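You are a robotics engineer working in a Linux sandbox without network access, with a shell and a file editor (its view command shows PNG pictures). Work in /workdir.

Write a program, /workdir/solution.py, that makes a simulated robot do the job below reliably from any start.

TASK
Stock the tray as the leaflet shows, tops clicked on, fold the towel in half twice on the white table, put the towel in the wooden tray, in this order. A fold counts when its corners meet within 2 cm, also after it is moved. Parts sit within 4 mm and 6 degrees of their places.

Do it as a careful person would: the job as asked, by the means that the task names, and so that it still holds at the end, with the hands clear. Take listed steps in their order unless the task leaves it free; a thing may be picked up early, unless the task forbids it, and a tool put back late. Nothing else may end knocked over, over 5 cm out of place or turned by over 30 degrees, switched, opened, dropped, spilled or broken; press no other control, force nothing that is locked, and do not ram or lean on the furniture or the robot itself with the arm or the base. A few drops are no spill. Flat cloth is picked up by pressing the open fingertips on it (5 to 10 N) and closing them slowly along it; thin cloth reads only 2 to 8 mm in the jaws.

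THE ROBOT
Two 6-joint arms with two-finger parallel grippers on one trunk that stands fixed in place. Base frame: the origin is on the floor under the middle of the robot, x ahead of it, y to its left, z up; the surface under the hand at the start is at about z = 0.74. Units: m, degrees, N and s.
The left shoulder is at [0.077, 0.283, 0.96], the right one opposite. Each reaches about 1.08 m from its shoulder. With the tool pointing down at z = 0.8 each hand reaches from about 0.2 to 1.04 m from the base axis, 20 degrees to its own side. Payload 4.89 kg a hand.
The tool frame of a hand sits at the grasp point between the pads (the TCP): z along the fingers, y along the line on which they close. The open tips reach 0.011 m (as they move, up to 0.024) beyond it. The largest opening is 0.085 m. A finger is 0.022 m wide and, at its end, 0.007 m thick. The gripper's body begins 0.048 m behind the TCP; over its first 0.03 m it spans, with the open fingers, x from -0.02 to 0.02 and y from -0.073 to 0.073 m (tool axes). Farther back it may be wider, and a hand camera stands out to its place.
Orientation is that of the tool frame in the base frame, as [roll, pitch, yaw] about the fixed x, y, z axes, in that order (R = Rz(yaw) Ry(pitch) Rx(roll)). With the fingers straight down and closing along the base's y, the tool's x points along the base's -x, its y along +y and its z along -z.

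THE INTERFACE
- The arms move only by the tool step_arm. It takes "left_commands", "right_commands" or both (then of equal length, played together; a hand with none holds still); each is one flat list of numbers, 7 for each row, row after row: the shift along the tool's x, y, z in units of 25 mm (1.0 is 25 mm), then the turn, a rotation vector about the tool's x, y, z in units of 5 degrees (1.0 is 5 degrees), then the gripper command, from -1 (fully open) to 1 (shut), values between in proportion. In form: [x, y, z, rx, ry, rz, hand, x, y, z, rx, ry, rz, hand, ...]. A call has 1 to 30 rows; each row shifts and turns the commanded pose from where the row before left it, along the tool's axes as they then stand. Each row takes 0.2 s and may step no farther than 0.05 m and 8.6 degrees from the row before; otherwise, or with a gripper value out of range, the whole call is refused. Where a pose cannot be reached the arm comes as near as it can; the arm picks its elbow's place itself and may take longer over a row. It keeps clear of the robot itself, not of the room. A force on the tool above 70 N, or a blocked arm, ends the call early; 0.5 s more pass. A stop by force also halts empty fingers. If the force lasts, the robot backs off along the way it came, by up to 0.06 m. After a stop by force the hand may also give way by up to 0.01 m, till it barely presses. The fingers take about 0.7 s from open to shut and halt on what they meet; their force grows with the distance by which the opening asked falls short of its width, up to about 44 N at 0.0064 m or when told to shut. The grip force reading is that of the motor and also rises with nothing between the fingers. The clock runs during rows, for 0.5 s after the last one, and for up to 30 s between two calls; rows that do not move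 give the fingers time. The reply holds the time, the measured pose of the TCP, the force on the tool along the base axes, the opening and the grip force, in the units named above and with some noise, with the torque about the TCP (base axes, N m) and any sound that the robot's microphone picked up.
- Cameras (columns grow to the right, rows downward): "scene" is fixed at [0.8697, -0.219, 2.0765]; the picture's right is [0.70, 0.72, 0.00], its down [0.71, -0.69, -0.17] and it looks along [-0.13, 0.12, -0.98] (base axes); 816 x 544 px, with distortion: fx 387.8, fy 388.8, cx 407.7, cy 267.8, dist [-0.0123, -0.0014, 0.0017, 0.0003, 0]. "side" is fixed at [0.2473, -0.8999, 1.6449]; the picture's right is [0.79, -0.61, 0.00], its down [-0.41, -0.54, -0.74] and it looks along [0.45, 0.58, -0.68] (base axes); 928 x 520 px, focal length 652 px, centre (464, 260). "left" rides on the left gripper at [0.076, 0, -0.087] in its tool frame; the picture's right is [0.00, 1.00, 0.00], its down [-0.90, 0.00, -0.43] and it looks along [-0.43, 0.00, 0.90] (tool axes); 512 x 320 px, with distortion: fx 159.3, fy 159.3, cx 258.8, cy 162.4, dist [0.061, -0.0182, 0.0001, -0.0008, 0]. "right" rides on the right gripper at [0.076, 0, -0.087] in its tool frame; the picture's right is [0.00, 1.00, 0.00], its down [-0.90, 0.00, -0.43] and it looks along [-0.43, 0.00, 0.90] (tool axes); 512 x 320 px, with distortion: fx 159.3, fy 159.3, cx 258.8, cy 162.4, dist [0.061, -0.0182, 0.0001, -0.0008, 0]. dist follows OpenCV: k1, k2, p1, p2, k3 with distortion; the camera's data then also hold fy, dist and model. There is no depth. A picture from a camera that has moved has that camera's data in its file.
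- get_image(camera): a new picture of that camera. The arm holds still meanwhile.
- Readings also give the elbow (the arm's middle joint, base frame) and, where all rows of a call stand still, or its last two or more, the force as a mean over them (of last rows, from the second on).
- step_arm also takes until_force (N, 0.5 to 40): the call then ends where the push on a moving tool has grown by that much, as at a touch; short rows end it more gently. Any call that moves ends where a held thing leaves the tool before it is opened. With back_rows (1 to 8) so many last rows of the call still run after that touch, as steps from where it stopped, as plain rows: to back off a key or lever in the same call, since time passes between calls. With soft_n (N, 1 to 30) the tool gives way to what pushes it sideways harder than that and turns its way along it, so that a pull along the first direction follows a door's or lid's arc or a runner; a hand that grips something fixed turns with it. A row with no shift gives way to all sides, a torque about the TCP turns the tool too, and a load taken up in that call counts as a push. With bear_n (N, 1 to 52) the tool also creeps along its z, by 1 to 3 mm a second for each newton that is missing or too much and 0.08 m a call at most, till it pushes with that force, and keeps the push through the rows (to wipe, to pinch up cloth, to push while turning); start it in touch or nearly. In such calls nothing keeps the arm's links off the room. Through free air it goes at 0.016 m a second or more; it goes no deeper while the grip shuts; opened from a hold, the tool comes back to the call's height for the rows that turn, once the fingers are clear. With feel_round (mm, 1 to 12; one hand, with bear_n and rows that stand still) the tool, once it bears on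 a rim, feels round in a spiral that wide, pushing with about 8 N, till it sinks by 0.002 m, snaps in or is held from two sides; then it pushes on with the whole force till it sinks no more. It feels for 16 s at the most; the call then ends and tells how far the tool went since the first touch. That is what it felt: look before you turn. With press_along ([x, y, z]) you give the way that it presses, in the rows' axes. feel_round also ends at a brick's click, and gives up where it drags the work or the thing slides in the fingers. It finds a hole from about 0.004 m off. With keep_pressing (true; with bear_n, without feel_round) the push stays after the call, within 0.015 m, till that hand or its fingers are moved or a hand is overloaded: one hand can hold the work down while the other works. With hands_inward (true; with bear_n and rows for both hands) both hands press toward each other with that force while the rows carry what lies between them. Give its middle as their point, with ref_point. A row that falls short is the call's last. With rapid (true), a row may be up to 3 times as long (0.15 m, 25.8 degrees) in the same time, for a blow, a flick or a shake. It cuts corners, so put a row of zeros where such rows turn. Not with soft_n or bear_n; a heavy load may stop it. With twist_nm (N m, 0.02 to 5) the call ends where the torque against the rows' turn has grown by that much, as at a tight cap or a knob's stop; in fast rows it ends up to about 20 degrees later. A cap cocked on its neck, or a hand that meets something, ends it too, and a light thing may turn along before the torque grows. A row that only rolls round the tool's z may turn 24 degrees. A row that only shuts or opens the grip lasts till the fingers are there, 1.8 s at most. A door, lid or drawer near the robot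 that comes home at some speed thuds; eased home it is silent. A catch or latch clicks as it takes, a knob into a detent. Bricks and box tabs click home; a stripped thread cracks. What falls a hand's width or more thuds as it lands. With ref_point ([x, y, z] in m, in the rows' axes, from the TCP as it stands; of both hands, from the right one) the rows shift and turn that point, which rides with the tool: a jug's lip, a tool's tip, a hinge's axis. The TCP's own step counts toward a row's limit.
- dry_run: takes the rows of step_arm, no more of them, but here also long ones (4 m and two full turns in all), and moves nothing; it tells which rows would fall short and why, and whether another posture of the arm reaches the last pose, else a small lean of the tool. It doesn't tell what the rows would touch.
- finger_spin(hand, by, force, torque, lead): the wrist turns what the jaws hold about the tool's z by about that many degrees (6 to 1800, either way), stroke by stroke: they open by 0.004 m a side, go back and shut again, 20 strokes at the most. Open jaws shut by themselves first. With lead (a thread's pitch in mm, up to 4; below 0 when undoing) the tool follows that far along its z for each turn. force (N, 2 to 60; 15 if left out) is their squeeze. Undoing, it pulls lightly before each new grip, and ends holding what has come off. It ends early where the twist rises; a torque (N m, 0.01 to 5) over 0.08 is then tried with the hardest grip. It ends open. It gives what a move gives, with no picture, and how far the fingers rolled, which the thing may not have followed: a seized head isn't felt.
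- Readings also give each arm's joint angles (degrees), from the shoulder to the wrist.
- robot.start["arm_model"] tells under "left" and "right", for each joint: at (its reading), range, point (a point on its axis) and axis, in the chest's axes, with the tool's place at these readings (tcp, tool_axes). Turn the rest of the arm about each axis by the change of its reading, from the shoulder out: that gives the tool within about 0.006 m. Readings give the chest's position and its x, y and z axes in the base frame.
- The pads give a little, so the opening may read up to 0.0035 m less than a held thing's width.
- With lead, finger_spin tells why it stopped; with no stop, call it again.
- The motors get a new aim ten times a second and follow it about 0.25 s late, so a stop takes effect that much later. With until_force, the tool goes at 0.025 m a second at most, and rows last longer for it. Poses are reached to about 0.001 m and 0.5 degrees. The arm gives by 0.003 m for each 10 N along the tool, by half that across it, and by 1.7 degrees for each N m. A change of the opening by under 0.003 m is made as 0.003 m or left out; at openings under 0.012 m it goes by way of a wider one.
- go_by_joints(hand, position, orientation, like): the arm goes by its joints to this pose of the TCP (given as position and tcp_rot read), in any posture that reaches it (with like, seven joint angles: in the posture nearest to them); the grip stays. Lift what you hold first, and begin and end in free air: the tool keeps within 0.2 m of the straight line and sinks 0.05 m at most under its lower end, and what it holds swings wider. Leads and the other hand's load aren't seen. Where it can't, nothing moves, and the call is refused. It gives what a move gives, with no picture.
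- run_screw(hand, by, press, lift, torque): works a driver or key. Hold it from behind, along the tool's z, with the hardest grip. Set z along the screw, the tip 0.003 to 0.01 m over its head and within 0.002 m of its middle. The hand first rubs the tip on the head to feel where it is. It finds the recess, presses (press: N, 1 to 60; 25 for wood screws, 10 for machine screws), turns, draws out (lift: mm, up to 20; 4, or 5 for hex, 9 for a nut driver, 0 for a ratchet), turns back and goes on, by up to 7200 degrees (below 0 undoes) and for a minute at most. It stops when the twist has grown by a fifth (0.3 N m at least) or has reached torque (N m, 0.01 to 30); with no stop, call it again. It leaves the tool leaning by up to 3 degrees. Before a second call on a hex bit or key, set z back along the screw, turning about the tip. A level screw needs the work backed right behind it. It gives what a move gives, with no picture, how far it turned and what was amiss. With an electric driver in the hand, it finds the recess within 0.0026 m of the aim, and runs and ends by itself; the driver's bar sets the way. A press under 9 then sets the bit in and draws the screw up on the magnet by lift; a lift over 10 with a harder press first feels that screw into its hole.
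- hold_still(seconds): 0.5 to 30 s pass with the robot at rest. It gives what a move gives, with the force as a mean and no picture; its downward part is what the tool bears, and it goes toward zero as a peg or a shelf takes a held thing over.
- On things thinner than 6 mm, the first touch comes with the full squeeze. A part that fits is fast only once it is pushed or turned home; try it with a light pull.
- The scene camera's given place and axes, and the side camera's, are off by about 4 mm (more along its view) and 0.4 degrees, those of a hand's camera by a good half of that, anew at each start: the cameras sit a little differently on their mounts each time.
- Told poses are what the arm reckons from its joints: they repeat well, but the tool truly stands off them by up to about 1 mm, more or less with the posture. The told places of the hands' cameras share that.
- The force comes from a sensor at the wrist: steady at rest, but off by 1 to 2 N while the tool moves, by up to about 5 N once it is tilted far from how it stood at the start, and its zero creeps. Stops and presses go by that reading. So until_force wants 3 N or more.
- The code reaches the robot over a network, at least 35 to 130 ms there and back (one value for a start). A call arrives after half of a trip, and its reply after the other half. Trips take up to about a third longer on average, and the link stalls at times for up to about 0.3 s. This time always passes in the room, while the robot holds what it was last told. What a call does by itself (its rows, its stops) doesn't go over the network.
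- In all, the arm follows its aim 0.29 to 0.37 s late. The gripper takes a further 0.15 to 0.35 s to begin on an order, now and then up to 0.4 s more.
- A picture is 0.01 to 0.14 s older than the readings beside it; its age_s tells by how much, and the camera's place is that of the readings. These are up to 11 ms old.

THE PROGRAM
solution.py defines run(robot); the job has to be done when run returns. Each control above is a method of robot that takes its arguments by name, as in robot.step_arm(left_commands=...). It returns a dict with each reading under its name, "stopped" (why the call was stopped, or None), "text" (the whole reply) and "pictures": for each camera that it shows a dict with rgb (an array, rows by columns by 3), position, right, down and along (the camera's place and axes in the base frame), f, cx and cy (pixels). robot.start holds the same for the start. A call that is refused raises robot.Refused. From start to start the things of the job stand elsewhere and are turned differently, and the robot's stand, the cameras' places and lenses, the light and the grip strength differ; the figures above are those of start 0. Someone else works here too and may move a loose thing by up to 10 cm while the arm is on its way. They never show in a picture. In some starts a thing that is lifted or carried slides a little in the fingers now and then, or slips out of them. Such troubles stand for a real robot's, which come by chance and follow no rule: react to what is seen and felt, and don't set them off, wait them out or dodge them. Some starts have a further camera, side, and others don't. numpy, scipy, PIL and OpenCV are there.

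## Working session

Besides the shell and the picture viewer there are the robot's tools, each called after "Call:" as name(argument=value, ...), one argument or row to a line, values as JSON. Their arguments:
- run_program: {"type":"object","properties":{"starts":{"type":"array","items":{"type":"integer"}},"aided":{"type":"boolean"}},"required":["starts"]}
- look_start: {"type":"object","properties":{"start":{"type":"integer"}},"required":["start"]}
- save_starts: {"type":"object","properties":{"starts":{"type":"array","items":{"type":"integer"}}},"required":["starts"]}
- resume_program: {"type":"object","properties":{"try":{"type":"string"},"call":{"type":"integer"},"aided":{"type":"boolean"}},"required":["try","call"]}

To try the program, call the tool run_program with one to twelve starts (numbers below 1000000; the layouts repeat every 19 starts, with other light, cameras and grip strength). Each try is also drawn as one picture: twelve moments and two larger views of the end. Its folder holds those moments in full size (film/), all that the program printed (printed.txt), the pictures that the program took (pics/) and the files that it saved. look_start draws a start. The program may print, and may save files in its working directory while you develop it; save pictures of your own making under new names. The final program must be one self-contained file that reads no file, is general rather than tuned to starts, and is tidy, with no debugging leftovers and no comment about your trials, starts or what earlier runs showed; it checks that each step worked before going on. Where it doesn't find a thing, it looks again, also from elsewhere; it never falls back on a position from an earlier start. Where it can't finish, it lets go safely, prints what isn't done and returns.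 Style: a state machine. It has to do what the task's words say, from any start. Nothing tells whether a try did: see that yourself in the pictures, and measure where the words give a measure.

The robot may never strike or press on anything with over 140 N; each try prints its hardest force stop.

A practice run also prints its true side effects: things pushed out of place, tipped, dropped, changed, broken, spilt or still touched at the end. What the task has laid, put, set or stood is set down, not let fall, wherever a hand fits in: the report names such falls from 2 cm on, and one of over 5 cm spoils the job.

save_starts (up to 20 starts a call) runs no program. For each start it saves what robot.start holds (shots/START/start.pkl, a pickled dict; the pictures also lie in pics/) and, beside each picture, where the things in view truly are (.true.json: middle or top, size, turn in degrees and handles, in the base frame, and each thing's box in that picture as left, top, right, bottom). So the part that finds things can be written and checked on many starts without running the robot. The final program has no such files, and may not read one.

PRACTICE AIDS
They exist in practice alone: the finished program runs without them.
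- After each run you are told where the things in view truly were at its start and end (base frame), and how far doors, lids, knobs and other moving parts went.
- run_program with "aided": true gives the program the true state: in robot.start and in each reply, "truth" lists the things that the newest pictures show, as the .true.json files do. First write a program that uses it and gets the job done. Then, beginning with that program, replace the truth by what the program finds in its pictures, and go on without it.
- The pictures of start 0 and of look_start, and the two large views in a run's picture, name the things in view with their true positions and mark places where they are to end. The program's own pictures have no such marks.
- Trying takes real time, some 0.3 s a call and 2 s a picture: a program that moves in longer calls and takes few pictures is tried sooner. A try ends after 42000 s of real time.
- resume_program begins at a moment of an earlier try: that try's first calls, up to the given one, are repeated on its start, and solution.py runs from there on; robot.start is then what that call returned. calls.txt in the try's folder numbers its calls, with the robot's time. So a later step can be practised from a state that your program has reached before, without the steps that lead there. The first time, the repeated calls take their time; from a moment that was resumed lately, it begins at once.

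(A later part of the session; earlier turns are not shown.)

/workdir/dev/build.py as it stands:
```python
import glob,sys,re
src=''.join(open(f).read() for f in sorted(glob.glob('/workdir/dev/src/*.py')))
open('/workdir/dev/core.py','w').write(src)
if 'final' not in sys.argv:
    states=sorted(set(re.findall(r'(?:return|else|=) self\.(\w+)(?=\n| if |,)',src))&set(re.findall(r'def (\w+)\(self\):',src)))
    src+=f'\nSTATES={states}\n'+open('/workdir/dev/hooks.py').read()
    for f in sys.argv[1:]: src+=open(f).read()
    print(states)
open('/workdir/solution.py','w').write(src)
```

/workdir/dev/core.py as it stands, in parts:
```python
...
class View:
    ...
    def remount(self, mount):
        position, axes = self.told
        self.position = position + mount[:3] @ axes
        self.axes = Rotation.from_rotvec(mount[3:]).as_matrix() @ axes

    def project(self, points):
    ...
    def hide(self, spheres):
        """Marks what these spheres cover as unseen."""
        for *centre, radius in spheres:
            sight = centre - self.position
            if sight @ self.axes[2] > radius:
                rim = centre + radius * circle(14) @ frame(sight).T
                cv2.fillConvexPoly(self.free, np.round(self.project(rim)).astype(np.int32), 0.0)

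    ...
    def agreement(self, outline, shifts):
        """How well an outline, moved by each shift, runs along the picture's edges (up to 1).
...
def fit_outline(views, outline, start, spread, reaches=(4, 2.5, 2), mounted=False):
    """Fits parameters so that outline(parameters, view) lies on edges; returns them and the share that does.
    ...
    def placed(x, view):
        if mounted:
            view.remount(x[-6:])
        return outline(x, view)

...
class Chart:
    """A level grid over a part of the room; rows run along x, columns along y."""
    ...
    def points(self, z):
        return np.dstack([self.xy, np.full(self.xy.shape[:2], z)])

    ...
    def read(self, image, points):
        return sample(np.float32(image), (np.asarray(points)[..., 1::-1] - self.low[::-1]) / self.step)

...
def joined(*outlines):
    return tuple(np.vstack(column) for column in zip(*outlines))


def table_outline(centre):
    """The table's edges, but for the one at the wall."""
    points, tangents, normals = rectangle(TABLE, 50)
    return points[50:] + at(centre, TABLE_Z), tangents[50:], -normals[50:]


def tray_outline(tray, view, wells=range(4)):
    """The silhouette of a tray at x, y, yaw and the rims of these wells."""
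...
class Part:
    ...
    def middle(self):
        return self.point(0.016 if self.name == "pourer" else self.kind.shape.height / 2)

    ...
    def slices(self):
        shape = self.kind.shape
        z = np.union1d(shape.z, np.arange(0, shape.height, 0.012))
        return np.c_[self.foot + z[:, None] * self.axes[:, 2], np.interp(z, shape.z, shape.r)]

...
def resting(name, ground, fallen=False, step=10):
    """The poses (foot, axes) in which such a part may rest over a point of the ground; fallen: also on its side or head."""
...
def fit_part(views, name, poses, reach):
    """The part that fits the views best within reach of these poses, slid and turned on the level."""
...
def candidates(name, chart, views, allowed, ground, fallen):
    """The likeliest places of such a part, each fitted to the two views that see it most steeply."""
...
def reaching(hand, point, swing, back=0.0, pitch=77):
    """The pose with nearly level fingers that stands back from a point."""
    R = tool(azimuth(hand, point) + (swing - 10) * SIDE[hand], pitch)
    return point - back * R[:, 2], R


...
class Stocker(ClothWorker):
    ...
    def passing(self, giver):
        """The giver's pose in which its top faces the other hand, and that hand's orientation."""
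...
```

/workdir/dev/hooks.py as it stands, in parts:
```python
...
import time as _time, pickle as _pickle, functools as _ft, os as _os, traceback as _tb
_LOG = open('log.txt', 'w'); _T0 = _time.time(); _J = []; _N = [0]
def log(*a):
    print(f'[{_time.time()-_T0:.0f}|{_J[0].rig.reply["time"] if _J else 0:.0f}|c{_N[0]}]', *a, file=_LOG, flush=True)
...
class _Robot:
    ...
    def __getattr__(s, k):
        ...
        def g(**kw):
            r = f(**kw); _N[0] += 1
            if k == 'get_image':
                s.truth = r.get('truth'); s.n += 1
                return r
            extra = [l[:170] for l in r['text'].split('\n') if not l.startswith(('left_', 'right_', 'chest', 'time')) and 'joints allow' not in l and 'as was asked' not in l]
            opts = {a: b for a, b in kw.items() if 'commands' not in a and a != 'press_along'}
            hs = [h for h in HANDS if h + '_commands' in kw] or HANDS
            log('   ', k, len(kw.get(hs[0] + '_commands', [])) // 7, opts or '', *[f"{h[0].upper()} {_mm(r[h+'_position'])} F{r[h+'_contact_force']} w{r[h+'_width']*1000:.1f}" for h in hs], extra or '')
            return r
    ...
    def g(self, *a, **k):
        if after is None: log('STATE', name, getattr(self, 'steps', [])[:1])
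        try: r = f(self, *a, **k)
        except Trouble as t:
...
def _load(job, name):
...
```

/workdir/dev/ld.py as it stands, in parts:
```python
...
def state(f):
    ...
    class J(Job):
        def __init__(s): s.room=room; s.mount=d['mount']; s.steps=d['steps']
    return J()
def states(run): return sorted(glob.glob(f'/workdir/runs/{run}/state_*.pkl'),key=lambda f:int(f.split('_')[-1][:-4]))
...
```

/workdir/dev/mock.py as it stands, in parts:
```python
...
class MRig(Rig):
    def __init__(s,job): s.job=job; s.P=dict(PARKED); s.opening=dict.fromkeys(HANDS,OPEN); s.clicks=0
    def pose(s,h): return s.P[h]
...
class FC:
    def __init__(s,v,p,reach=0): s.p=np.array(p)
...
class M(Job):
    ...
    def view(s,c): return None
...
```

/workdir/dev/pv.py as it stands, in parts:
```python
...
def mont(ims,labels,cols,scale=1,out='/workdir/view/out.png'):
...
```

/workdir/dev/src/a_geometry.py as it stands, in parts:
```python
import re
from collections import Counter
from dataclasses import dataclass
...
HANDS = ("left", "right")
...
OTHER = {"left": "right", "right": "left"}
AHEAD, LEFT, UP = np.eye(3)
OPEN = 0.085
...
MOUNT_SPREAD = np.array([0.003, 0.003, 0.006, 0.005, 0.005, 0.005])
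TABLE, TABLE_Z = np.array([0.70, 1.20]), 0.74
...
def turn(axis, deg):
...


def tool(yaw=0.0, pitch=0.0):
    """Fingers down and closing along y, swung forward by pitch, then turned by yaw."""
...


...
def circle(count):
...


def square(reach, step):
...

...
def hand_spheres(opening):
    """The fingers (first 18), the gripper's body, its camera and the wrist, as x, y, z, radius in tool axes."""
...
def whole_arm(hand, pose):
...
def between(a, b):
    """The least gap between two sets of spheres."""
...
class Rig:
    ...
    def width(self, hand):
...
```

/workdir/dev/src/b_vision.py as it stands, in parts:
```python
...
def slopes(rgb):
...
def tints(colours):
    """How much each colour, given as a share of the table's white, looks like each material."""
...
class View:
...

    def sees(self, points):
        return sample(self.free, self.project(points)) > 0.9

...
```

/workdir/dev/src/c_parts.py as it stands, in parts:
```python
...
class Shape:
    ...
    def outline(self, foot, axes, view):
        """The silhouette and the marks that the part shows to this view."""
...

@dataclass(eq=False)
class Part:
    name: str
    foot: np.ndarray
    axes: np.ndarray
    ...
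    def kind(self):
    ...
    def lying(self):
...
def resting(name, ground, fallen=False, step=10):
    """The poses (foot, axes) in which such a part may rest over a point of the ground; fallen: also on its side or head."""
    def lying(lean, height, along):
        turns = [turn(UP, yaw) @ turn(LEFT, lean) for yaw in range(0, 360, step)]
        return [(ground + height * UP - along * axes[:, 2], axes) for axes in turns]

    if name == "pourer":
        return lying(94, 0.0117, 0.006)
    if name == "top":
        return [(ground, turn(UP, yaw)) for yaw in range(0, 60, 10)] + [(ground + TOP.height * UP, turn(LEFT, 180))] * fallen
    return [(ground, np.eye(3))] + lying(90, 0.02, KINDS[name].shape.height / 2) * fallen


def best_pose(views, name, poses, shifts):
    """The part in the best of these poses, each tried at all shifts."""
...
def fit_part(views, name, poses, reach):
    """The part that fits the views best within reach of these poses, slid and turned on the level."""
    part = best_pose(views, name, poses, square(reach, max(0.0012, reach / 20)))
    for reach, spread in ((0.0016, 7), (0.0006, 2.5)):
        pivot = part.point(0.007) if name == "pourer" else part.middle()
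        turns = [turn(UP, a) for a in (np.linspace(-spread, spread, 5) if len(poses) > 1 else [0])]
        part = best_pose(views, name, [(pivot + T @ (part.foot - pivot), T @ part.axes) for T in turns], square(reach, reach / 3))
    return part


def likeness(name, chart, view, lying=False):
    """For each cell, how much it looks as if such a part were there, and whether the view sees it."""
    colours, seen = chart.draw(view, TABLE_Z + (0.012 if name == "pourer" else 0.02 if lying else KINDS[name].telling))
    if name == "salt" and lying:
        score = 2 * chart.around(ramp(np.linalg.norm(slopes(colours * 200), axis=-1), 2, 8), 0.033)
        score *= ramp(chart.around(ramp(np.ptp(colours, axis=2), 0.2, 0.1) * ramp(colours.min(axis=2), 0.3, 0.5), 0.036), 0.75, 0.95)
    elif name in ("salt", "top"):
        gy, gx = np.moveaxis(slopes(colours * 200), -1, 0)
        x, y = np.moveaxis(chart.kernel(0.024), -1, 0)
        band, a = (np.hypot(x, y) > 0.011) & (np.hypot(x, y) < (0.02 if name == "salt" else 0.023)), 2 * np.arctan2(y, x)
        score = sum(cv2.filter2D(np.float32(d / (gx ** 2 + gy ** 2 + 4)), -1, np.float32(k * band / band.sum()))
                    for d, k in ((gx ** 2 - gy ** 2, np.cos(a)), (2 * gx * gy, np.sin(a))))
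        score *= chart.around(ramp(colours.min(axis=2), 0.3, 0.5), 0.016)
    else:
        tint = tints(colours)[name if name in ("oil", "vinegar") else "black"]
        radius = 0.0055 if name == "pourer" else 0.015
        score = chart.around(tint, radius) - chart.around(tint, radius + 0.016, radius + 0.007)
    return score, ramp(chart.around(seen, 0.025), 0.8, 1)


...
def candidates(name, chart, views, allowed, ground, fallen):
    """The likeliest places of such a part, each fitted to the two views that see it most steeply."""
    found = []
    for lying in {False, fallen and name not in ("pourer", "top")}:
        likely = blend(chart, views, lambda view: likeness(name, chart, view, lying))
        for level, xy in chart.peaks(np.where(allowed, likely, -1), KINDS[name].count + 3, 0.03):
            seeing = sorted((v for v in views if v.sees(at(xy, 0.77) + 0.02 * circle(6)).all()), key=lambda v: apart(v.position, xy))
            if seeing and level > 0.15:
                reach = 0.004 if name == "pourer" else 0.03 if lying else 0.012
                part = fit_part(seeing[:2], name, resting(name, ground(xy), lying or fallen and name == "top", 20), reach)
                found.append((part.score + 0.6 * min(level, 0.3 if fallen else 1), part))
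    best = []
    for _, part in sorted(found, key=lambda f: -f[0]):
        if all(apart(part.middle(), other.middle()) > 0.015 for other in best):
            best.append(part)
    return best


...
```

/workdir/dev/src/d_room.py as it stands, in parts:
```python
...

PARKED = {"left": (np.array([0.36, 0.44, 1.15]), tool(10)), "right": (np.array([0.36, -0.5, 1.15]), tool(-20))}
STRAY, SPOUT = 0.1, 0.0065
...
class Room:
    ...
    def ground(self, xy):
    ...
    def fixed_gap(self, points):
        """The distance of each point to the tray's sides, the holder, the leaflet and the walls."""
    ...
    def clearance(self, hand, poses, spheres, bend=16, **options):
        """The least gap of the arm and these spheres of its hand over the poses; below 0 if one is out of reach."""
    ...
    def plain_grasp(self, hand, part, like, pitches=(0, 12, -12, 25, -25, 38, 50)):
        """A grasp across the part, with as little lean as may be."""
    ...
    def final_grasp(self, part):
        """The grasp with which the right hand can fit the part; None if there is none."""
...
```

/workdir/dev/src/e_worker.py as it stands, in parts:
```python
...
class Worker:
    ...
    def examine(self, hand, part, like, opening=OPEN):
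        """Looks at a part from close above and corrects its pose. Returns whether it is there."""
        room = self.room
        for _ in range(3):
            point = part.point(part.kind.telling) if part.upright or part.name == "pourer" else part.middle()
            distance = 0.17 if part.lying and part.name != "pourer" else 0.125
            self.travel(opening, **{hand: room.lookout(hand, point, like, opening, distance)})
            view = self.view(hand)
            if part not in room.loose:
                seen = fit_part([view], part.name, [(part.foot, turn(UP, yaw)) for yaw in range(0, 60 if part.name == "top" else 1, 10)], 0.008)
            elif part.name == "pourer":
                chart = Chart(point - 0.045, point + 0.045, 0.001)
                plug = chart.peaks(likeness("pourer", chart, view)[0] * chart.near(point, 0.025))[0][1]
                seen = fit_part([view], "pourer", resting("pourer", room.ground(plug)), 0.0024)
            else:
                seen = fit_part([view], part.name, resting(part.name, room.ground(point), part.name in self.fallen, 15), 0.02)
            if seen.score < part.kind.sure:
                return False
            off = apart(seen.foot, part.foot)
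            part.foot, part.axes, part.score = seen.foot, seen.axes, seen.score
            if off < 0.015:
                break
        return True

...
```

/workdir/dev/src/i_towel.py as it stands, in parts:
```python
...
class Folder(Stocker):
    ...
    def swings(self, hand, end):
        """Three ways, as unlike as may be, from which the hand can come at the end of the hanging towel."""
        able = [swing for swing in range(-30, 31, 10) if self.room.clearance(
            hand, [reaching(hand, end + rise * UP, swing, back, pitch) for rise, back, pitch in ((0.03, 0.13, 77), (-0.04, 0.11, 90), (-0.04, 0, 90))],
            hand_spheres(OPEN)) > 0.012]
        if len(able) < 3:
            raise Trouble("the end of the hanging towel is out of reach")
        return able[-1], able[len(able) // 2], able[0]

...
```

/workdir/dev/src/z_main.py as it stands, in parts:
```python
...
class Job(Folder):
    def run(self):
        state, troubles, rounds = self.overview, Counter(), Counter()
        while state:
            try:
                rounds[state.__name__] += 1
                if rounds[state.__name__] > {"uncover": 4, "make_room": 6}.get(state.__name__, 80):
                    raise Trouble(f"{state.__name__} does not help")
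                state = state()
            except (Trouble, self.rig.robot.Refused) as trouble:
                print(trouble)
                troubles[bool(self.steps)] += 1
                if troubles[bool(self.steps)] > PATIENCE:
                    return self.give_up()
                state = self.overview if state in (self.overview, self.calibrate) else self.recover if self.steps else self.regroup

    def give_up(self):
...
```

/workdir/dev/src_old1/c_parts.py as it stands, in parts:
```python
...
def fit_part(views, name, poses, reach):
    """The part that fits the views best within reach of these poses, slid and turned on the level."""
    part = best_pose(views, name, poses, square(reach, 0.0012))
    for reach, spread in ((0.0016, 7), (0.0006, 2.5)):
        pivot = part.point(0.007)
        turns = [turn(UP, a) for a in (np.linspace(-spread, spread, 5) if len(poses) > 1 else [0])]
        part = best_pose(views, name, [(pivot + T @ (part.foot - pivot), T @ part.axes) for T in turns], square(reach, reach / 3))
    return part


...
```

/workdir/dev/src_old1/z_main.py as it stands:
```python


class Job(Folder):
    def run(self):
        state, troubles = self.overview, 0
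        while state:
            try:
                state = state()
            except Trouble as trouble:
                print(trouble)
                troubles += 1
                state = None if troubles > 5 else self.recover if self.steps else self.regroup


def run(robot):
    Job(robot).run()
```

```bash
cd /workdir && python - <<'E'
def sub(f,a,b):
    s=open(f).read(); assert a in s,(f,a); open(f,'w').write(s.replace(a,b,1))
T='dev/src/i_towel.py'; s=open(T).read()
a=s.index("        able = [swing"); b=s.index("        if len(able) < 3")
s=s[:a]+'''        able, holding = [], whole_arm(OTHER[hand], self.rig.pose(OTHER[hand]))
        for swing in range(-40, 31, 10):
            poses = [reaching(hand, end + rise * UP, swing, back, pitch) for rise, back, pitch in ((0.03, 0.13, 77), (-0.04, 0.11, 90), (0, 0, 90))]
            if self.room.clearance(hand, poses, hand_spheres(OPEN)) > 0.012 and min(between(whole_arm(hand, pose), holding) for pose in poses) > 0.05:
                able.append(swing)
'''+s[b:]
open(T,'w').write(s)
sub('dev/src/d_room.py','np.array([0.36, 0.44, 1.15]), tool(10)','np.array([0.36, 0.42, 1.15]), tool(10)')
sub('dev/ld.py',"def __init__(s): s.room=room;","def __init__(s): s.fallen=set(); s.room=room;")
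E
python dev/build.py final; python dev/mock.py 1 3 17 2>&1 | grep -E "^(take_tip|[0-9])" | cut -c1-175
cat > /tmp/a.py <<'E'
import sys; sys.path.insert(0,'/workdir/dev')
from ld import *
import os
for st in (1,4,14,3,5,8,13):
    run=f'007_start{st}'; J=state(states(run)[0]); room=J.room
    vs=[v for v in (view(run,k) for k in range(1,15)) if v.camera=='left'][:7]
    true=np.array([t for t in view(run,1).truth if t['name']=='white table' and 'top' in t][0]['top'][:2])
    for v in vs: v.remount(np.zeros(6))
    t0=room.table.copy(); shifts=np.arange(-0.035,0.035,0.001)[:,None]*AHEAD
    t=t0+shifts[sum(v.agreement(table_outline(t0),shifts) for v in vs).argmax(),:2]
    x,sh=fit_outline(vs,lambda x,view: joined(table_outline(x),tray_outline(room.tray,view)),np.r_[t,np.zeros(6)],np.r_[.01,.01,MOUNT_SPREAD],(6,4,2.5,2),mounted=True)
    print(st,'old',np.round((t0-true)*1000,1),'search',np.round((t-true)*1000,1),'fit',np.round((x[:2]-true)*1000,1),round(sh,2),np.round(x[2:]*1000,1))
E
python /tmp/a.py
cat > /tmp/b.py <<'E'
import sys; sys.path.insert(0,'/workdir/dev')
from ld import *
J=state(states('007_start10')[-1]); r=J.room
print(r.table,r.holder,[(p.name,np.round(p.middle()[:2],3)) for p in r.loose])
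for p in r.loose:
    t=time.time(); g=r.plain_grasp('left',p,tool()); print(p.name, g and (g.width,g.opening,np.round(g.pose[1][:,2],2)), round(time.time()-t,2))
for run,name,ks,ex in (('007_start12','oil',range(18,25),25),('007_start1','top',range(63,70),70)):
    J=state(states(run)[-1]); room=J.room; vs=[view(run,k) for k in ks]
    chart=Chart(room.table-TABLE/2,room.table+TABLE/2,.002); free=room.fixed_gap(chart.points(.75).reshape(-1,3)).reshape(chart.xy.shape[:2])>.002
    for v in vs:
        for p in room.placed.values(): v.hide(p.slices()+[0,0,0,.004])
    t=time.time(); c=candidates(name,chart,vs,free,room.ground,True); print(name,round(time.time()-t,1))
    for p in c[:3]: print('  ',np.round(p.middle(),3),np.round(p.axes[:,2],2),round(p.score,2))
    t=time.time(); p=fit_part([view(run,ex)],name,resting(name,room.ground(c[0].middle()),True,15),.02); print('  close',np.round(p.middle(),4),np.round(p.axes[:,2],2),round(p.score,2),round(time.time()-t,1))
    room.loose=[p]; print('  final',room.final_grasp(p) is not None,'plain',room.plain_grasp('left',p,tool()) is not None)
    if name=='top':
        for x0 in (.734,.834,.934):
          for giver in HANDS:
            for pitch in (0,30):
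                R=tool(0,pitch); J.held={giver:Part('top',R.T@[0,0,-.005],R.T@turn(LEFT,180))}; d=x0-room.table[0]; room.table[0]+=d; room.tray[0]+=d; room.leaflet[0]+=d
                for q in room.placed.values(): q.foot[0]+=d
                t=time.time()
                try: pose,R2=J.passing(giver); print('  pass',x0,giver,pitch,np.round(pose[0],2),np.round(R2[:,2],2),round(time.time()-t,1))
                except Trouble as e: print('  pass',x0,giver,pitch,e)
E
python /tmp/b.py
```

```text
take_tip     r sh 5@3     el 54@1   119@3   nod 162@1  248@3   j5 26@3   123@3   roll -26@3    9@3     d 427@3   things 57@3    table 72@1    arms 111@3   step 15@3
take_tip     l sh -9@1    el 82@3   133@1   nod 157@1  254@1   j5 54@1   158@17  roll -10@1    32@1    d 326@1   things 28@3    table 78@3    arms 65@1    step 17@1
1 old [17.2 -0.3] search [-5.8 -0.3] fit [ 0.9 -0.4] 0.92 [ 4.1  5.4  0.6  5.5  0.  -1.8]
4 old [-20.6   2.1] search [6.4 2.1] fit [0.1 2.1] 0.93 [ 4.5 -2.8 -6.2 -1.6 -5.2 -4.2]
14 old [15.4 -0.4] search [-3.6 -0.4] fit [ 0.7 -0.4] 0.89 [ 0.  -0.2  3.9  3.9 -3.1  2.2]
3 old [1.1 0.1] search [-1.9  0.1] fit [1.1 0.1] 0.93 [ 3.3  1.3  1.3  2.7  1.5 -1. ]
5 old [0.6 0.2] search [0.6 0.2] fit [0.6 0.2] 0.93 [ 2.2  0.1 -0.7  1.3  1.2 -2.9]
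8 old [-0.1  0.1] search [-1.1  0.1] fit [-0.1  0.1] 0.94 [ 2.5  0.4 -1.   4.4 -2.1  1.3]
13 old [ 0.3 -0.1] search [ 1.3 -0.1] fit [ 0.4 -0.1] 0.94 [ 2.8 -0.2 -2.8  2.5  1.2 -0.9]
[ 0.83505793 -0.06992761] [0.58505793 0.34207239 0.        ] [('pepper', array([0.735, 0.32 ])), ('top', array([0.555, 0.465])), ('top', array([0.82 , 0.434])), ('salt', array([0.862, 0.316])), ('pourer', array([0.663, 0.332])), ('pourer', array([0.732, 0.42 ]))]
pepper (0.04, 0.057999999999999996, array([ 0.,  0., -1.])) 0.16
top (0.042, 0.06, array([ 0.18,  0.1 , -0.98])) 0.15
top (0.042, 0.06, array([ 0.2 ,  0.05, -0.98])) 0.15
salt (0.04, 0.057999999999999996, array([ 0.,  0., -1.])) 0.14
pourer (0.0065, 0.0165, array([ 0.,  0., -1.])) 0.05
pourer (0.022, 0.039999999999999994, array([ 0.,  0., -1.])) 0.03
oil 2.3
   [0.63  0.056 0.76 ] [-0.93 -0.38  0.  ] 0.35
   [0.698 0.015 0.791] [0. 0. 1.] 0.31
   [ 0.597 -0.012  0.791] [0. 0. 1.] 0.27
  close [0.6379 0.0434 0.791 ] [0. 0. 1.] 0.28 0.3
  final True plain True
top 0.7
   [0.804 0.366 0.748] [ 0.  0. -1.] 0.41
   [0.721 0.119 0.748] [ 0.  0. -1.] 0.37
   [0.768 0.195 0.748] [ 0.  0. -1.] 0.22
  close [0.8068 0.3696 0.7485] [ 0.  0. -1.] 0.54 0.1
  final False plain True
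  pass 0.734 left 0 [ 0.52 -0.1   1.02] [-0.4   0.85  0.34] 0.3
  pass 0.734 left 30 [ 0.52 -0.1   1.02] [-0.4   0.85  0.34] 0.2
  pass 0.734 right 0 [ 0.52 -0.    1.02] [-0.4  -0.85  0.34] 0.0
  pass 0.734 right 30 [ 0.52 -0.    1.02] [-0.4  -0.85  0.34] 0.0
  pass 0.834 left 0 [0.58 0.   1.02] [-0.24  0.91  0.34] 0.1
  pass 0.834 left 30 [0.58 0.   1.02] [-0.24  0.91  0.34] 0.0
  pass 0.834 right 0 [ 0.58 -0.    1.02] [-0.4  -0.85  0.34] 0.0
  pass 0.834 right 30 [ 0.58 -0.    1.02] [-0.4  -0.85  0.34] 0.0
  pass 0.934 left 0 [0.68 0.   1.02] [-0.24  0.91  0.34] 0.0
  pass 0.934 left 30 [0.68 0.   1.02] [-0.24  0.91  0.34] 0.0
  pass 0.934 right 0 [ 0.68 -0.    1.02] [-0.24 -0.91  0.34] 0.0
  pass 0.934 right 30 [ 0.68 -0.    1.02] [-0.24 -0.91  0.34] 0.0
```

```bash
cd /workdir && python - <<'E'
def sub(f,a,b):
    s=open(f).read(); assert a in s,(f,a); open(f,'w').write(s.replace(a,b,1))
C='dev/src/c_parts.py'
sub(C,"def lying(lean, height, along):","def lying(lean, height, along, step):")
sub(C,"lying(94, 0.0117, 0.006)","lying(94, 0.0117, 0.006, step)")
sub(C,"KINDS[name].shape.height / 2) * fallen","KINDS[name].shape.height / 2, 4) * fallen")
sub(C,'0.03 if lying else 0.012','0.022 if lying else 0.012')
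sub('dev/src/e_worker.py',"part.name in self.fallen, 15), 0.02)","part.name in self.fallen), 0.02)")
sub('dev/src/e_worker.py',"if off < 0.015:","if off < (0.005 if part.name in self.fallen else 0.015):")
E
python dev/build.py final; cat > /tmp/b.py <<'E'
import sys; sys.path.insert(0,'/workdir/dev')
from ld import *
import pv
for run,name,ks,ex in (('007_start12','oil',range(18,25),25),):
    J=state(states(run)[-1]); room=J.room; vs=[view(run,k) for k in ks]
    chart=Chart(room.table-TABLE/2,room.table+TABLE/2,.002); free=room.fixed_gap(chart.points(.75).reshape(-1,3)).reshape(chart.xy.shape[:2])>.002
    t=time.time(); c=candidates(name,chart,vs,free,room.ground,True); print(name,round(time.time()-t,1))
    for p in c[:3]: print('  ',np.round(p.middle(),3),np.round(p.axes[:,2],2),round(p.score,2))
    ims=[]
    for k in (23,24,25):
        v=view(run,k); t=time.time(); p=fit_part([v],name,resting(name,room.ground([.645,.04]),True)[1:],.02); print('  close',np.round(p.middle(),4),np.round(p.axes[:,2],2),round(p.score,2),round(time.time()-t,1))
        cc=v.project(p.middle()); S=300;h=60; M=np.array([[S/2/h,0,S/2-cc[0]*S/2/h],[0,S/2/h,S/2-cc[1]*S/2/h]]); im=cv2.warpAffine(v.rgb.astype(np.uint8),M,(S,S))
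        for q in v.project(p.kind.shape.outline(p.foot,p.axes,v)[0])@M[:,:2].T+M[:,2]: cv2.circle(im,tuple(int(x) for x in q),1,(0,0,255),-1)
        ims.append(im)
    pv.mont(ims,[23,24,25],3)
E
python /tmp/b.py
```

```text
oil 8.6
   [0.629 0.056 0.76 ] [-0.93 -0.38  0.  ] 0.35
   [ 0.597 -0.012  0.791] [0. 0. 1.] 0.27
   [0.687 0.024 0.76 ] [0.51 0.86 0.  ] 0.25
  close [0.6267 0.0247 0.76  ] [ 0.56 -0.83  0.  ] 0.32 1.1
  close [0.654  0.0406 0.76  ] [ 1.   -0.07  0.  ] 0.38 1.0
  close [0.6372 0.018  0.76  ] [0.98 0.19 0.  ] 0.36 0.8
```

View /workdir/view/out.png

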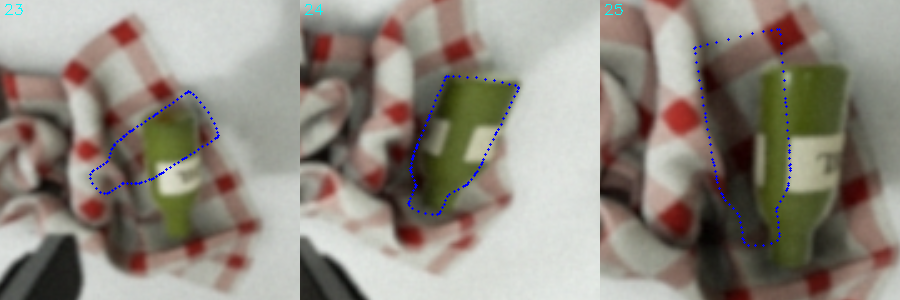

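```bash
cd /workdir && python - <<'E'
def sub(f,a,b):
    s=open(f).read(); assert a in s,(f,a); open(f,'w').write(s.replace(a,b,1))
C='dev/src/c_parts.py'
sub('dev/src/a_geometry.py',"import re\n","import copy\nimport re\n")
sub('dev/src/b_vision.py',"    def sees(self",'''    def tinted(self, tint):
        """The view with no edges but those of what has this tint."""
        view = copy.copy(self)
        view.slopes = slopes(np.dstack([100 - 100 * tints(self.rgb / self.white)[tint]] * 3))
        return view

    def sees(self''')
sub(C,'''    part = best_pose(views, name, poses, square(reach, max''','''    if name in TINTS and name != "pourer" and len(poses) > 1:
        plain, views = views, [view.tinted(TINTS[name]) for view in views]
        part = best_pose(views, name, poses, square(reach, 0.002))
        if part.upright:
            return fit_part(plain, name, [(part.foot, part.axes)], 0.006)
        poses, reach = [(part.foot, part.axes)] * 2, 0.002
    part = best_pose(views, name, poses, square(reach, max''')
sub(C,"square(reach, max(0.0012, reach / 20)))","square(reach, 0.0012))")
sub(C,'tints(colours)[name if name in ("oil", "vinegar") else "black"]','tints(colours)[TINTS[name]]')
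sub(C,"\n\n\n@dataclass(eq=False)",'\nTINTS = {"oil": "oil", "vinegar": "vinegar", "pepper": "black", "pourer": "black"}\n\n\n@dataclass(eq=False)')
sub(C,'0.022 if lying else 0.012','0.034 if lying else 0.012')
E
python dev/build.py final; sed -i 's/True)\[1:\]/True)/' /tmp/b.py; python /tmp/b.py
```

```text
oil 7.7
   [0.649 0.041 0.76 ] [1.   0.02 0.  ] 0.6
   [ 0.597 -0.012  0.791] [0. 0. 1.] 0.27
   [0.611 0.086 0.791] [0. 0. 1.] 0.31
  close [0.652  0.0409 0.76  ] [1. 0. 0.] 0.6 0.4
  close [0.6465 0.0455 0.76  ] [1.   0.05 0.  ] 0.36 0.4
  close [0.6496 0.0434 0.76  ] [1.   0.02 0.  ] 0.56 0.4
```

```bash
cd /workdir && python - <<'E'
s=open('dev/hooks.py').read()
s=s.replace("""            r = f(**kw); _N[0] += 1
""","""            if _time.time() - _T0 > _LIMIT[0]: raise TimeoutError('dev time limit')
            r = f(**kw); _N[0] += 1
""").replace("_N = [0]\n","_N = [0]; _LIMIT = [4200]\n")
s+='''def _resume(robot, file, state, patience=1, prep=None):
    global PATIENCE
    PATIENCE = patience
    job = Job(_Robot(robot)); _J.append(job); _load(job, '/workdir/runs/' + file)
    job.rig.opening = {h: job.rig.width(h) if job.rig.width(h) > 0.012 else 0.0 for h in HANDS}
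    if prep: prep(job)
    job.overview = getattr(job, state)
    try: job.run()
    except Exception:
        log(_tb.format_exc()); print(_tb.format_exc()[-300:])
'''
open('dev/hooks.py','w').write(s)
s=open('dev/src/z_main.py').read()
s=s.replace("""                state = self.overview if state in (self.overview, self.calibrate) else self.recover if self.steps else self.regroup
""","""                state = self.regroup if not self.steps else self.overview if state in (self.overview, self.calibrate) else self.recover
""")
open('dev/src/z_main.py','w').write(s); print(s[100:900])
E
cat > dev/r.py <<'E'
def run(robot):
    def prep(job):
        job.room.table[0] = 0.884; job.steps = []; job.room.loose = []; job.room.placed = {}; job.room.towel = np.zeros((0, 4))
    _resume(robot, '008_start1/state_63.pkl', 'take_edge', 0, prep)
E
python dev/build.py dev/r.py >/dev/null
```

```text
    # troubles borne in the stocking, and as many again with the towel


class Job(Folder):
    def run(self):
        state, troubles, rounds = self.overview, Counter(), Counter()
        while state:
            try:
                rounds[state.__name__] += 1
                if rounds[state.__name__] > {"uncover": 4, "make_room": 6}.get(state.__name__, 80):
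                    raise Trouble(f"{state.__name__} does not help")
                state = state()
            except (Trouble, self.rig.robot.Refused) as trouble:
                print(trouble)
                troubles[bool(self.steps)] += 1
                if troubles[bool(self.steps)] > PATIENCE:
                    return self.give_up()
                state = self.regroup if not self.steps else self.overview if state in (self.
```

Call:
resume_program(
  try="008_start1",
  call=121,
  aided=true,
)

```text
start 1: the program ran to its end; ended at 441 s after 103 calls; force stops 0; side effects: pourer on the floor; cruet vinegar on the floor; pourer on the floor; shaker salt on the floor; shaker top1 on the floor; shaker top2 on the floor; picture: runs/011_start1/film.png
truly, at the start (base frame, m): oil cruet middle [0.703, 0.537, 0.791], turned 29.0 degrees; vinegar cruet middle [0.661, 0.291, 0.791], turned 114.0 degrees; salt shaker middle [0.627, 0.528, 0.77], turned 64.0 degrees; pepper shaker middle [0.926, 0.526, 0.77], turned -91.0 degrees; pourer middle [0.669, 0.357, 0.75], turned -114.0 degrees; pourer middle [0.566, 0.343, 0.75], turned 164.0 degrees; shaker top middle [0.793, 0.456, 0.748], turned 33.0 degrees; shaker top middle [0.874, 0.35, 0.748], turned -27.0 degrees; towel middle [0.723, 0.095, 0.76], its own corners [[0.738, -0.029, 0.741], [0.795, 0.055, 0.741], [0.803, 0.218, 0.741], [0.573, 0.114, 0.742]], 29% lying open; white table top [0.884, 0.03, 0.74], turned -90.0 degrees; wooden tray top [0.685, -0.265, 0.746], turned -90.0 degrees; pourer holder middle [0.634, 0.445, 0.75], turned -90.0 degrees; wooden tray middle [0.719, -0.265, 0.753], turned -90.0 degrees
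truly, at the end (base frame, m): oil cruet middle [-7.75, 0.7, -59.949], turned 13.0 degrees; vinegar cruet middle [0.433, 0.185, 0.021], turned -177.0 degrees; salt shaker middle [0.484, 0.259, 0.032], turned 49.0 degrees; pepper shaker middle [-7.75, 3.698, -59.97], turned -91.0 degrees; pourer middle [0.516, 0.037, 0.011], turned 135.0 degrees; shaker top middle [0.019, 0.398, 0.008], turned 3.0 degrees; shaker top middle [0.087, 0.235, 0.009], turned -52.0 degrees; towel middle [0.625, 0.269, 0.746], its own corners [[0.568, 0.385, 0.742], [0.574, 0.379, 0.758], [0.571, 0.369, 0.741], [0.567, 0.366, 0.743]], 27% lying open; white table top [0.884, 0.03, 0.74], turned -90.0 degrees; wooden tray top [0.685, -0.265, 0.746], turned -90.0 degrees
the corners of the second fold do not meet
Not done: a fold of the towel, the towel in the tray
```

```bash
cd /workdir && grep -v -E "step_arm|view" runs/011_start1/log.txt | sed 's/^\[[0-9]*|[0-9]*|/[/' | cut -c1-170; grep -E "stopped|short" runs/011_start1/log.txt | cut -c1-260 | head -12
```

```text
[c0] STATE take_edge []
[c3]   corner 135 [655, 425, 741] (0.015, 0.039) flaw 0 c2 err [5, 3, -2]
[c3]   corner 225 [646, 17, 741] (0.039, 0.0305) flaw 220 c1 err [2, 29, 0]
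[c10]   outline 135 [527, 330, 741] c2 err [-4, -3, -1]
[c17]   outline 135 [520, 325, 741] c2 err [-4, -2, -1]
[c22]   scoop True {'left': 2.0, 'right': 2.0}
[c23]   TRUE [[210,-273,11],[-15,-254,20],[-4,173,22],[193,153,18]] L:c2[-23, -1, -7] R:c1[-41, -10, -20]
[c23] STATE lay_out []
[c27]   stretch 380
[c31]   TRUE [[15,-245,1],[281,-233,32],[286,210,26],[4,195,2]] L:c2[-23, 0, -7] R:c1[-42, -7, -20]
[c31] STATE leave_flat []
[c34] STATE take_edge []
[c37]   corner 135 [543, 346, 741] (0.015, 0.0075) flaw 25 c3 err [2, 0, -1]
[c37]   corner 225 [548, -94, 741] (0.0075, 0.0305) flaw 61 c0 err [-2, 0, 0]
[c44]   outline 135 [517, 345, 741] c3 err [-1, 6, 3]
[c44]   outline 225 [517, -95, 741] c0 err [-5, 3, 5]
[c49]   scoop True {'left': 1.6, 'right': 1.6}
[c50]   TRUE [[-4,-245,23],[278,-241,10],[281,200,1],[-5,180,23]] L:c3[-12, 0, -12] R:c0[-19, 1, -14]
[c50] STATE lay_out []
[c54]   stretch 420
[c58]   TRUE [[287,-229,26],[6,-223,1],[5,220,1],[288,218,28]] L:c3[-13, -1, -13] R:c0[-19, 1, -15]
[c58] STATE fold_over []
[c59]   flattened 45.0 [833, 367, 741] near [852, 377, 741] c3 err [11, -2, -27]
[c60]   flattened -45.0 [835, -76, 741] near [851, -75, 741] c0 err [14, 2, -25]
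[c62]   corner 135 [539, 368, 741] (0.015, 0.039) flaw 0 c2 err [0, -2, 0]
[c63]   corner 225 [539, -73, 741] (0.039, 0.0305) flaw 0 c1 err [-1, -1, 0]
[c67]   TRUE [[0,-227,2],[3,-222,1],[-1,220,1],[-4,217,3]]
[c67] STATE check_fold []
[c70]   outline 135 [528, 369, 744] c3 err [-2, 1, 1]
[c70]   uppermost 135 [530, 368, 744] (0.015, 0.0075) flaw 0 c3 err [0, 0, 1]
[c70]   outline 225 [533, -74, 744] c0 err [-1, 2, 2]
[c70]   uppermost 225 [535, -75, 744] (0.0075, 0.0305) flaw 2 c0 err [1, 1, 2]
[c70] STATE take_end []
[c77]   outline 135 [512, 368, 744] c3 err [-2, 1, 6]
[c77]   outline 225 [514, -73, 744] c0 err [-1, 1, 6]
[c82]   scoop True {'right': 2.3}
[c87]   TRUE [[36,-215,36],[39,-212,30],[35,221,1],[32,218,3]] R:c1[-4, 0, -26]
[c87] STATE turn_page []
[c89]   outline 135 [563, 368, 744] c3 err [-2, -1, 1]
[c89]   uppermost 135 [566, 369, 744] (0.015, 0.0075) flaw 0 c3 err [1, 0, 1]
[c90]   flattened 225 [559, -74, 744] near [564, -71, 744] c1 err [-14, -13, -26]
[c96]   TRUE [[34,234,2],[40,228,18],[37,218,1],[33,215,3]]
[c96] STATE check_page []
[c100]   outline 135 [555, 384, 748] c0 err [-13, -1, 6]
[c100]   outline 225 [556, 158, 748] c3 err [-11, -208, 5]
[c100]   uppermost 135 [576, 366, 748] (0.0305, 0.039) flaw 1749 c2 err [5, -3, 7]
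[c100] TROUBLE in check_page the corners of the second fold do not meet
```

```bash
cd /workdir && grep -E "view" runs/011_start1/log.txt | tail -12 | awk '{printf "%s %s %s; ",$1,$3,$4}'; sed -n '/STATE turn_page/,/STATE check_page/p' runs/011_start1/log.txt | grep step_arm | cut -c1-150; n=$(ls runs/011_start1/views | tail -1 | sed 's/.pkl//'); n=$((10#$n)); STEP=0.0007 python dev/top.py 2 011_start1:$((n-1)),$n
```

```text
[863|364|c63] 18 right; [942|372|c67] 19 scene; [952|376|c69] 20 left; [953|376|c70] 21 right; [1005|385|c76] 22 left; [1006|385|c77] 23 right; [1135|405|c87] 24 scene; [1160|407|c89] 25 left; [1162|407|c90] 26 right; [1382|425|c96] 27 scene; [1402|431|c99] 28 left; [1403|431|c100] 29 right; [1158|405|c88]     step_arm 5  L [638.0, 368.1, 938.2] F[0.0, -0.3, 0.1] w0.0 
[1191|407|c91]     step_arm 8  L [359.3, 419.6, 1150.0] F[0.0, -0.5, 0.4] w0.0 
[1280|410|c92]     step_arm 30  R [571.5, 192.6, 924.6] F[0.8, 1.7, 0.8] w2.3 
[1347|416|c93]     step_arm 22  R [583.4, 352.7, 777.8] F[-0.6, 1.0, 2.1] w2.3 
[1366|422|c94]     step_arm 4  R [595.1, 353.5, 785.9] F[-0.3, 1.0, 0.5] w30.4 
[1380|423|c95]     step_arm 4  R [550.9, 353.0, 785.7] F[0.0, 1.5, 0.4] w30.4 
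```

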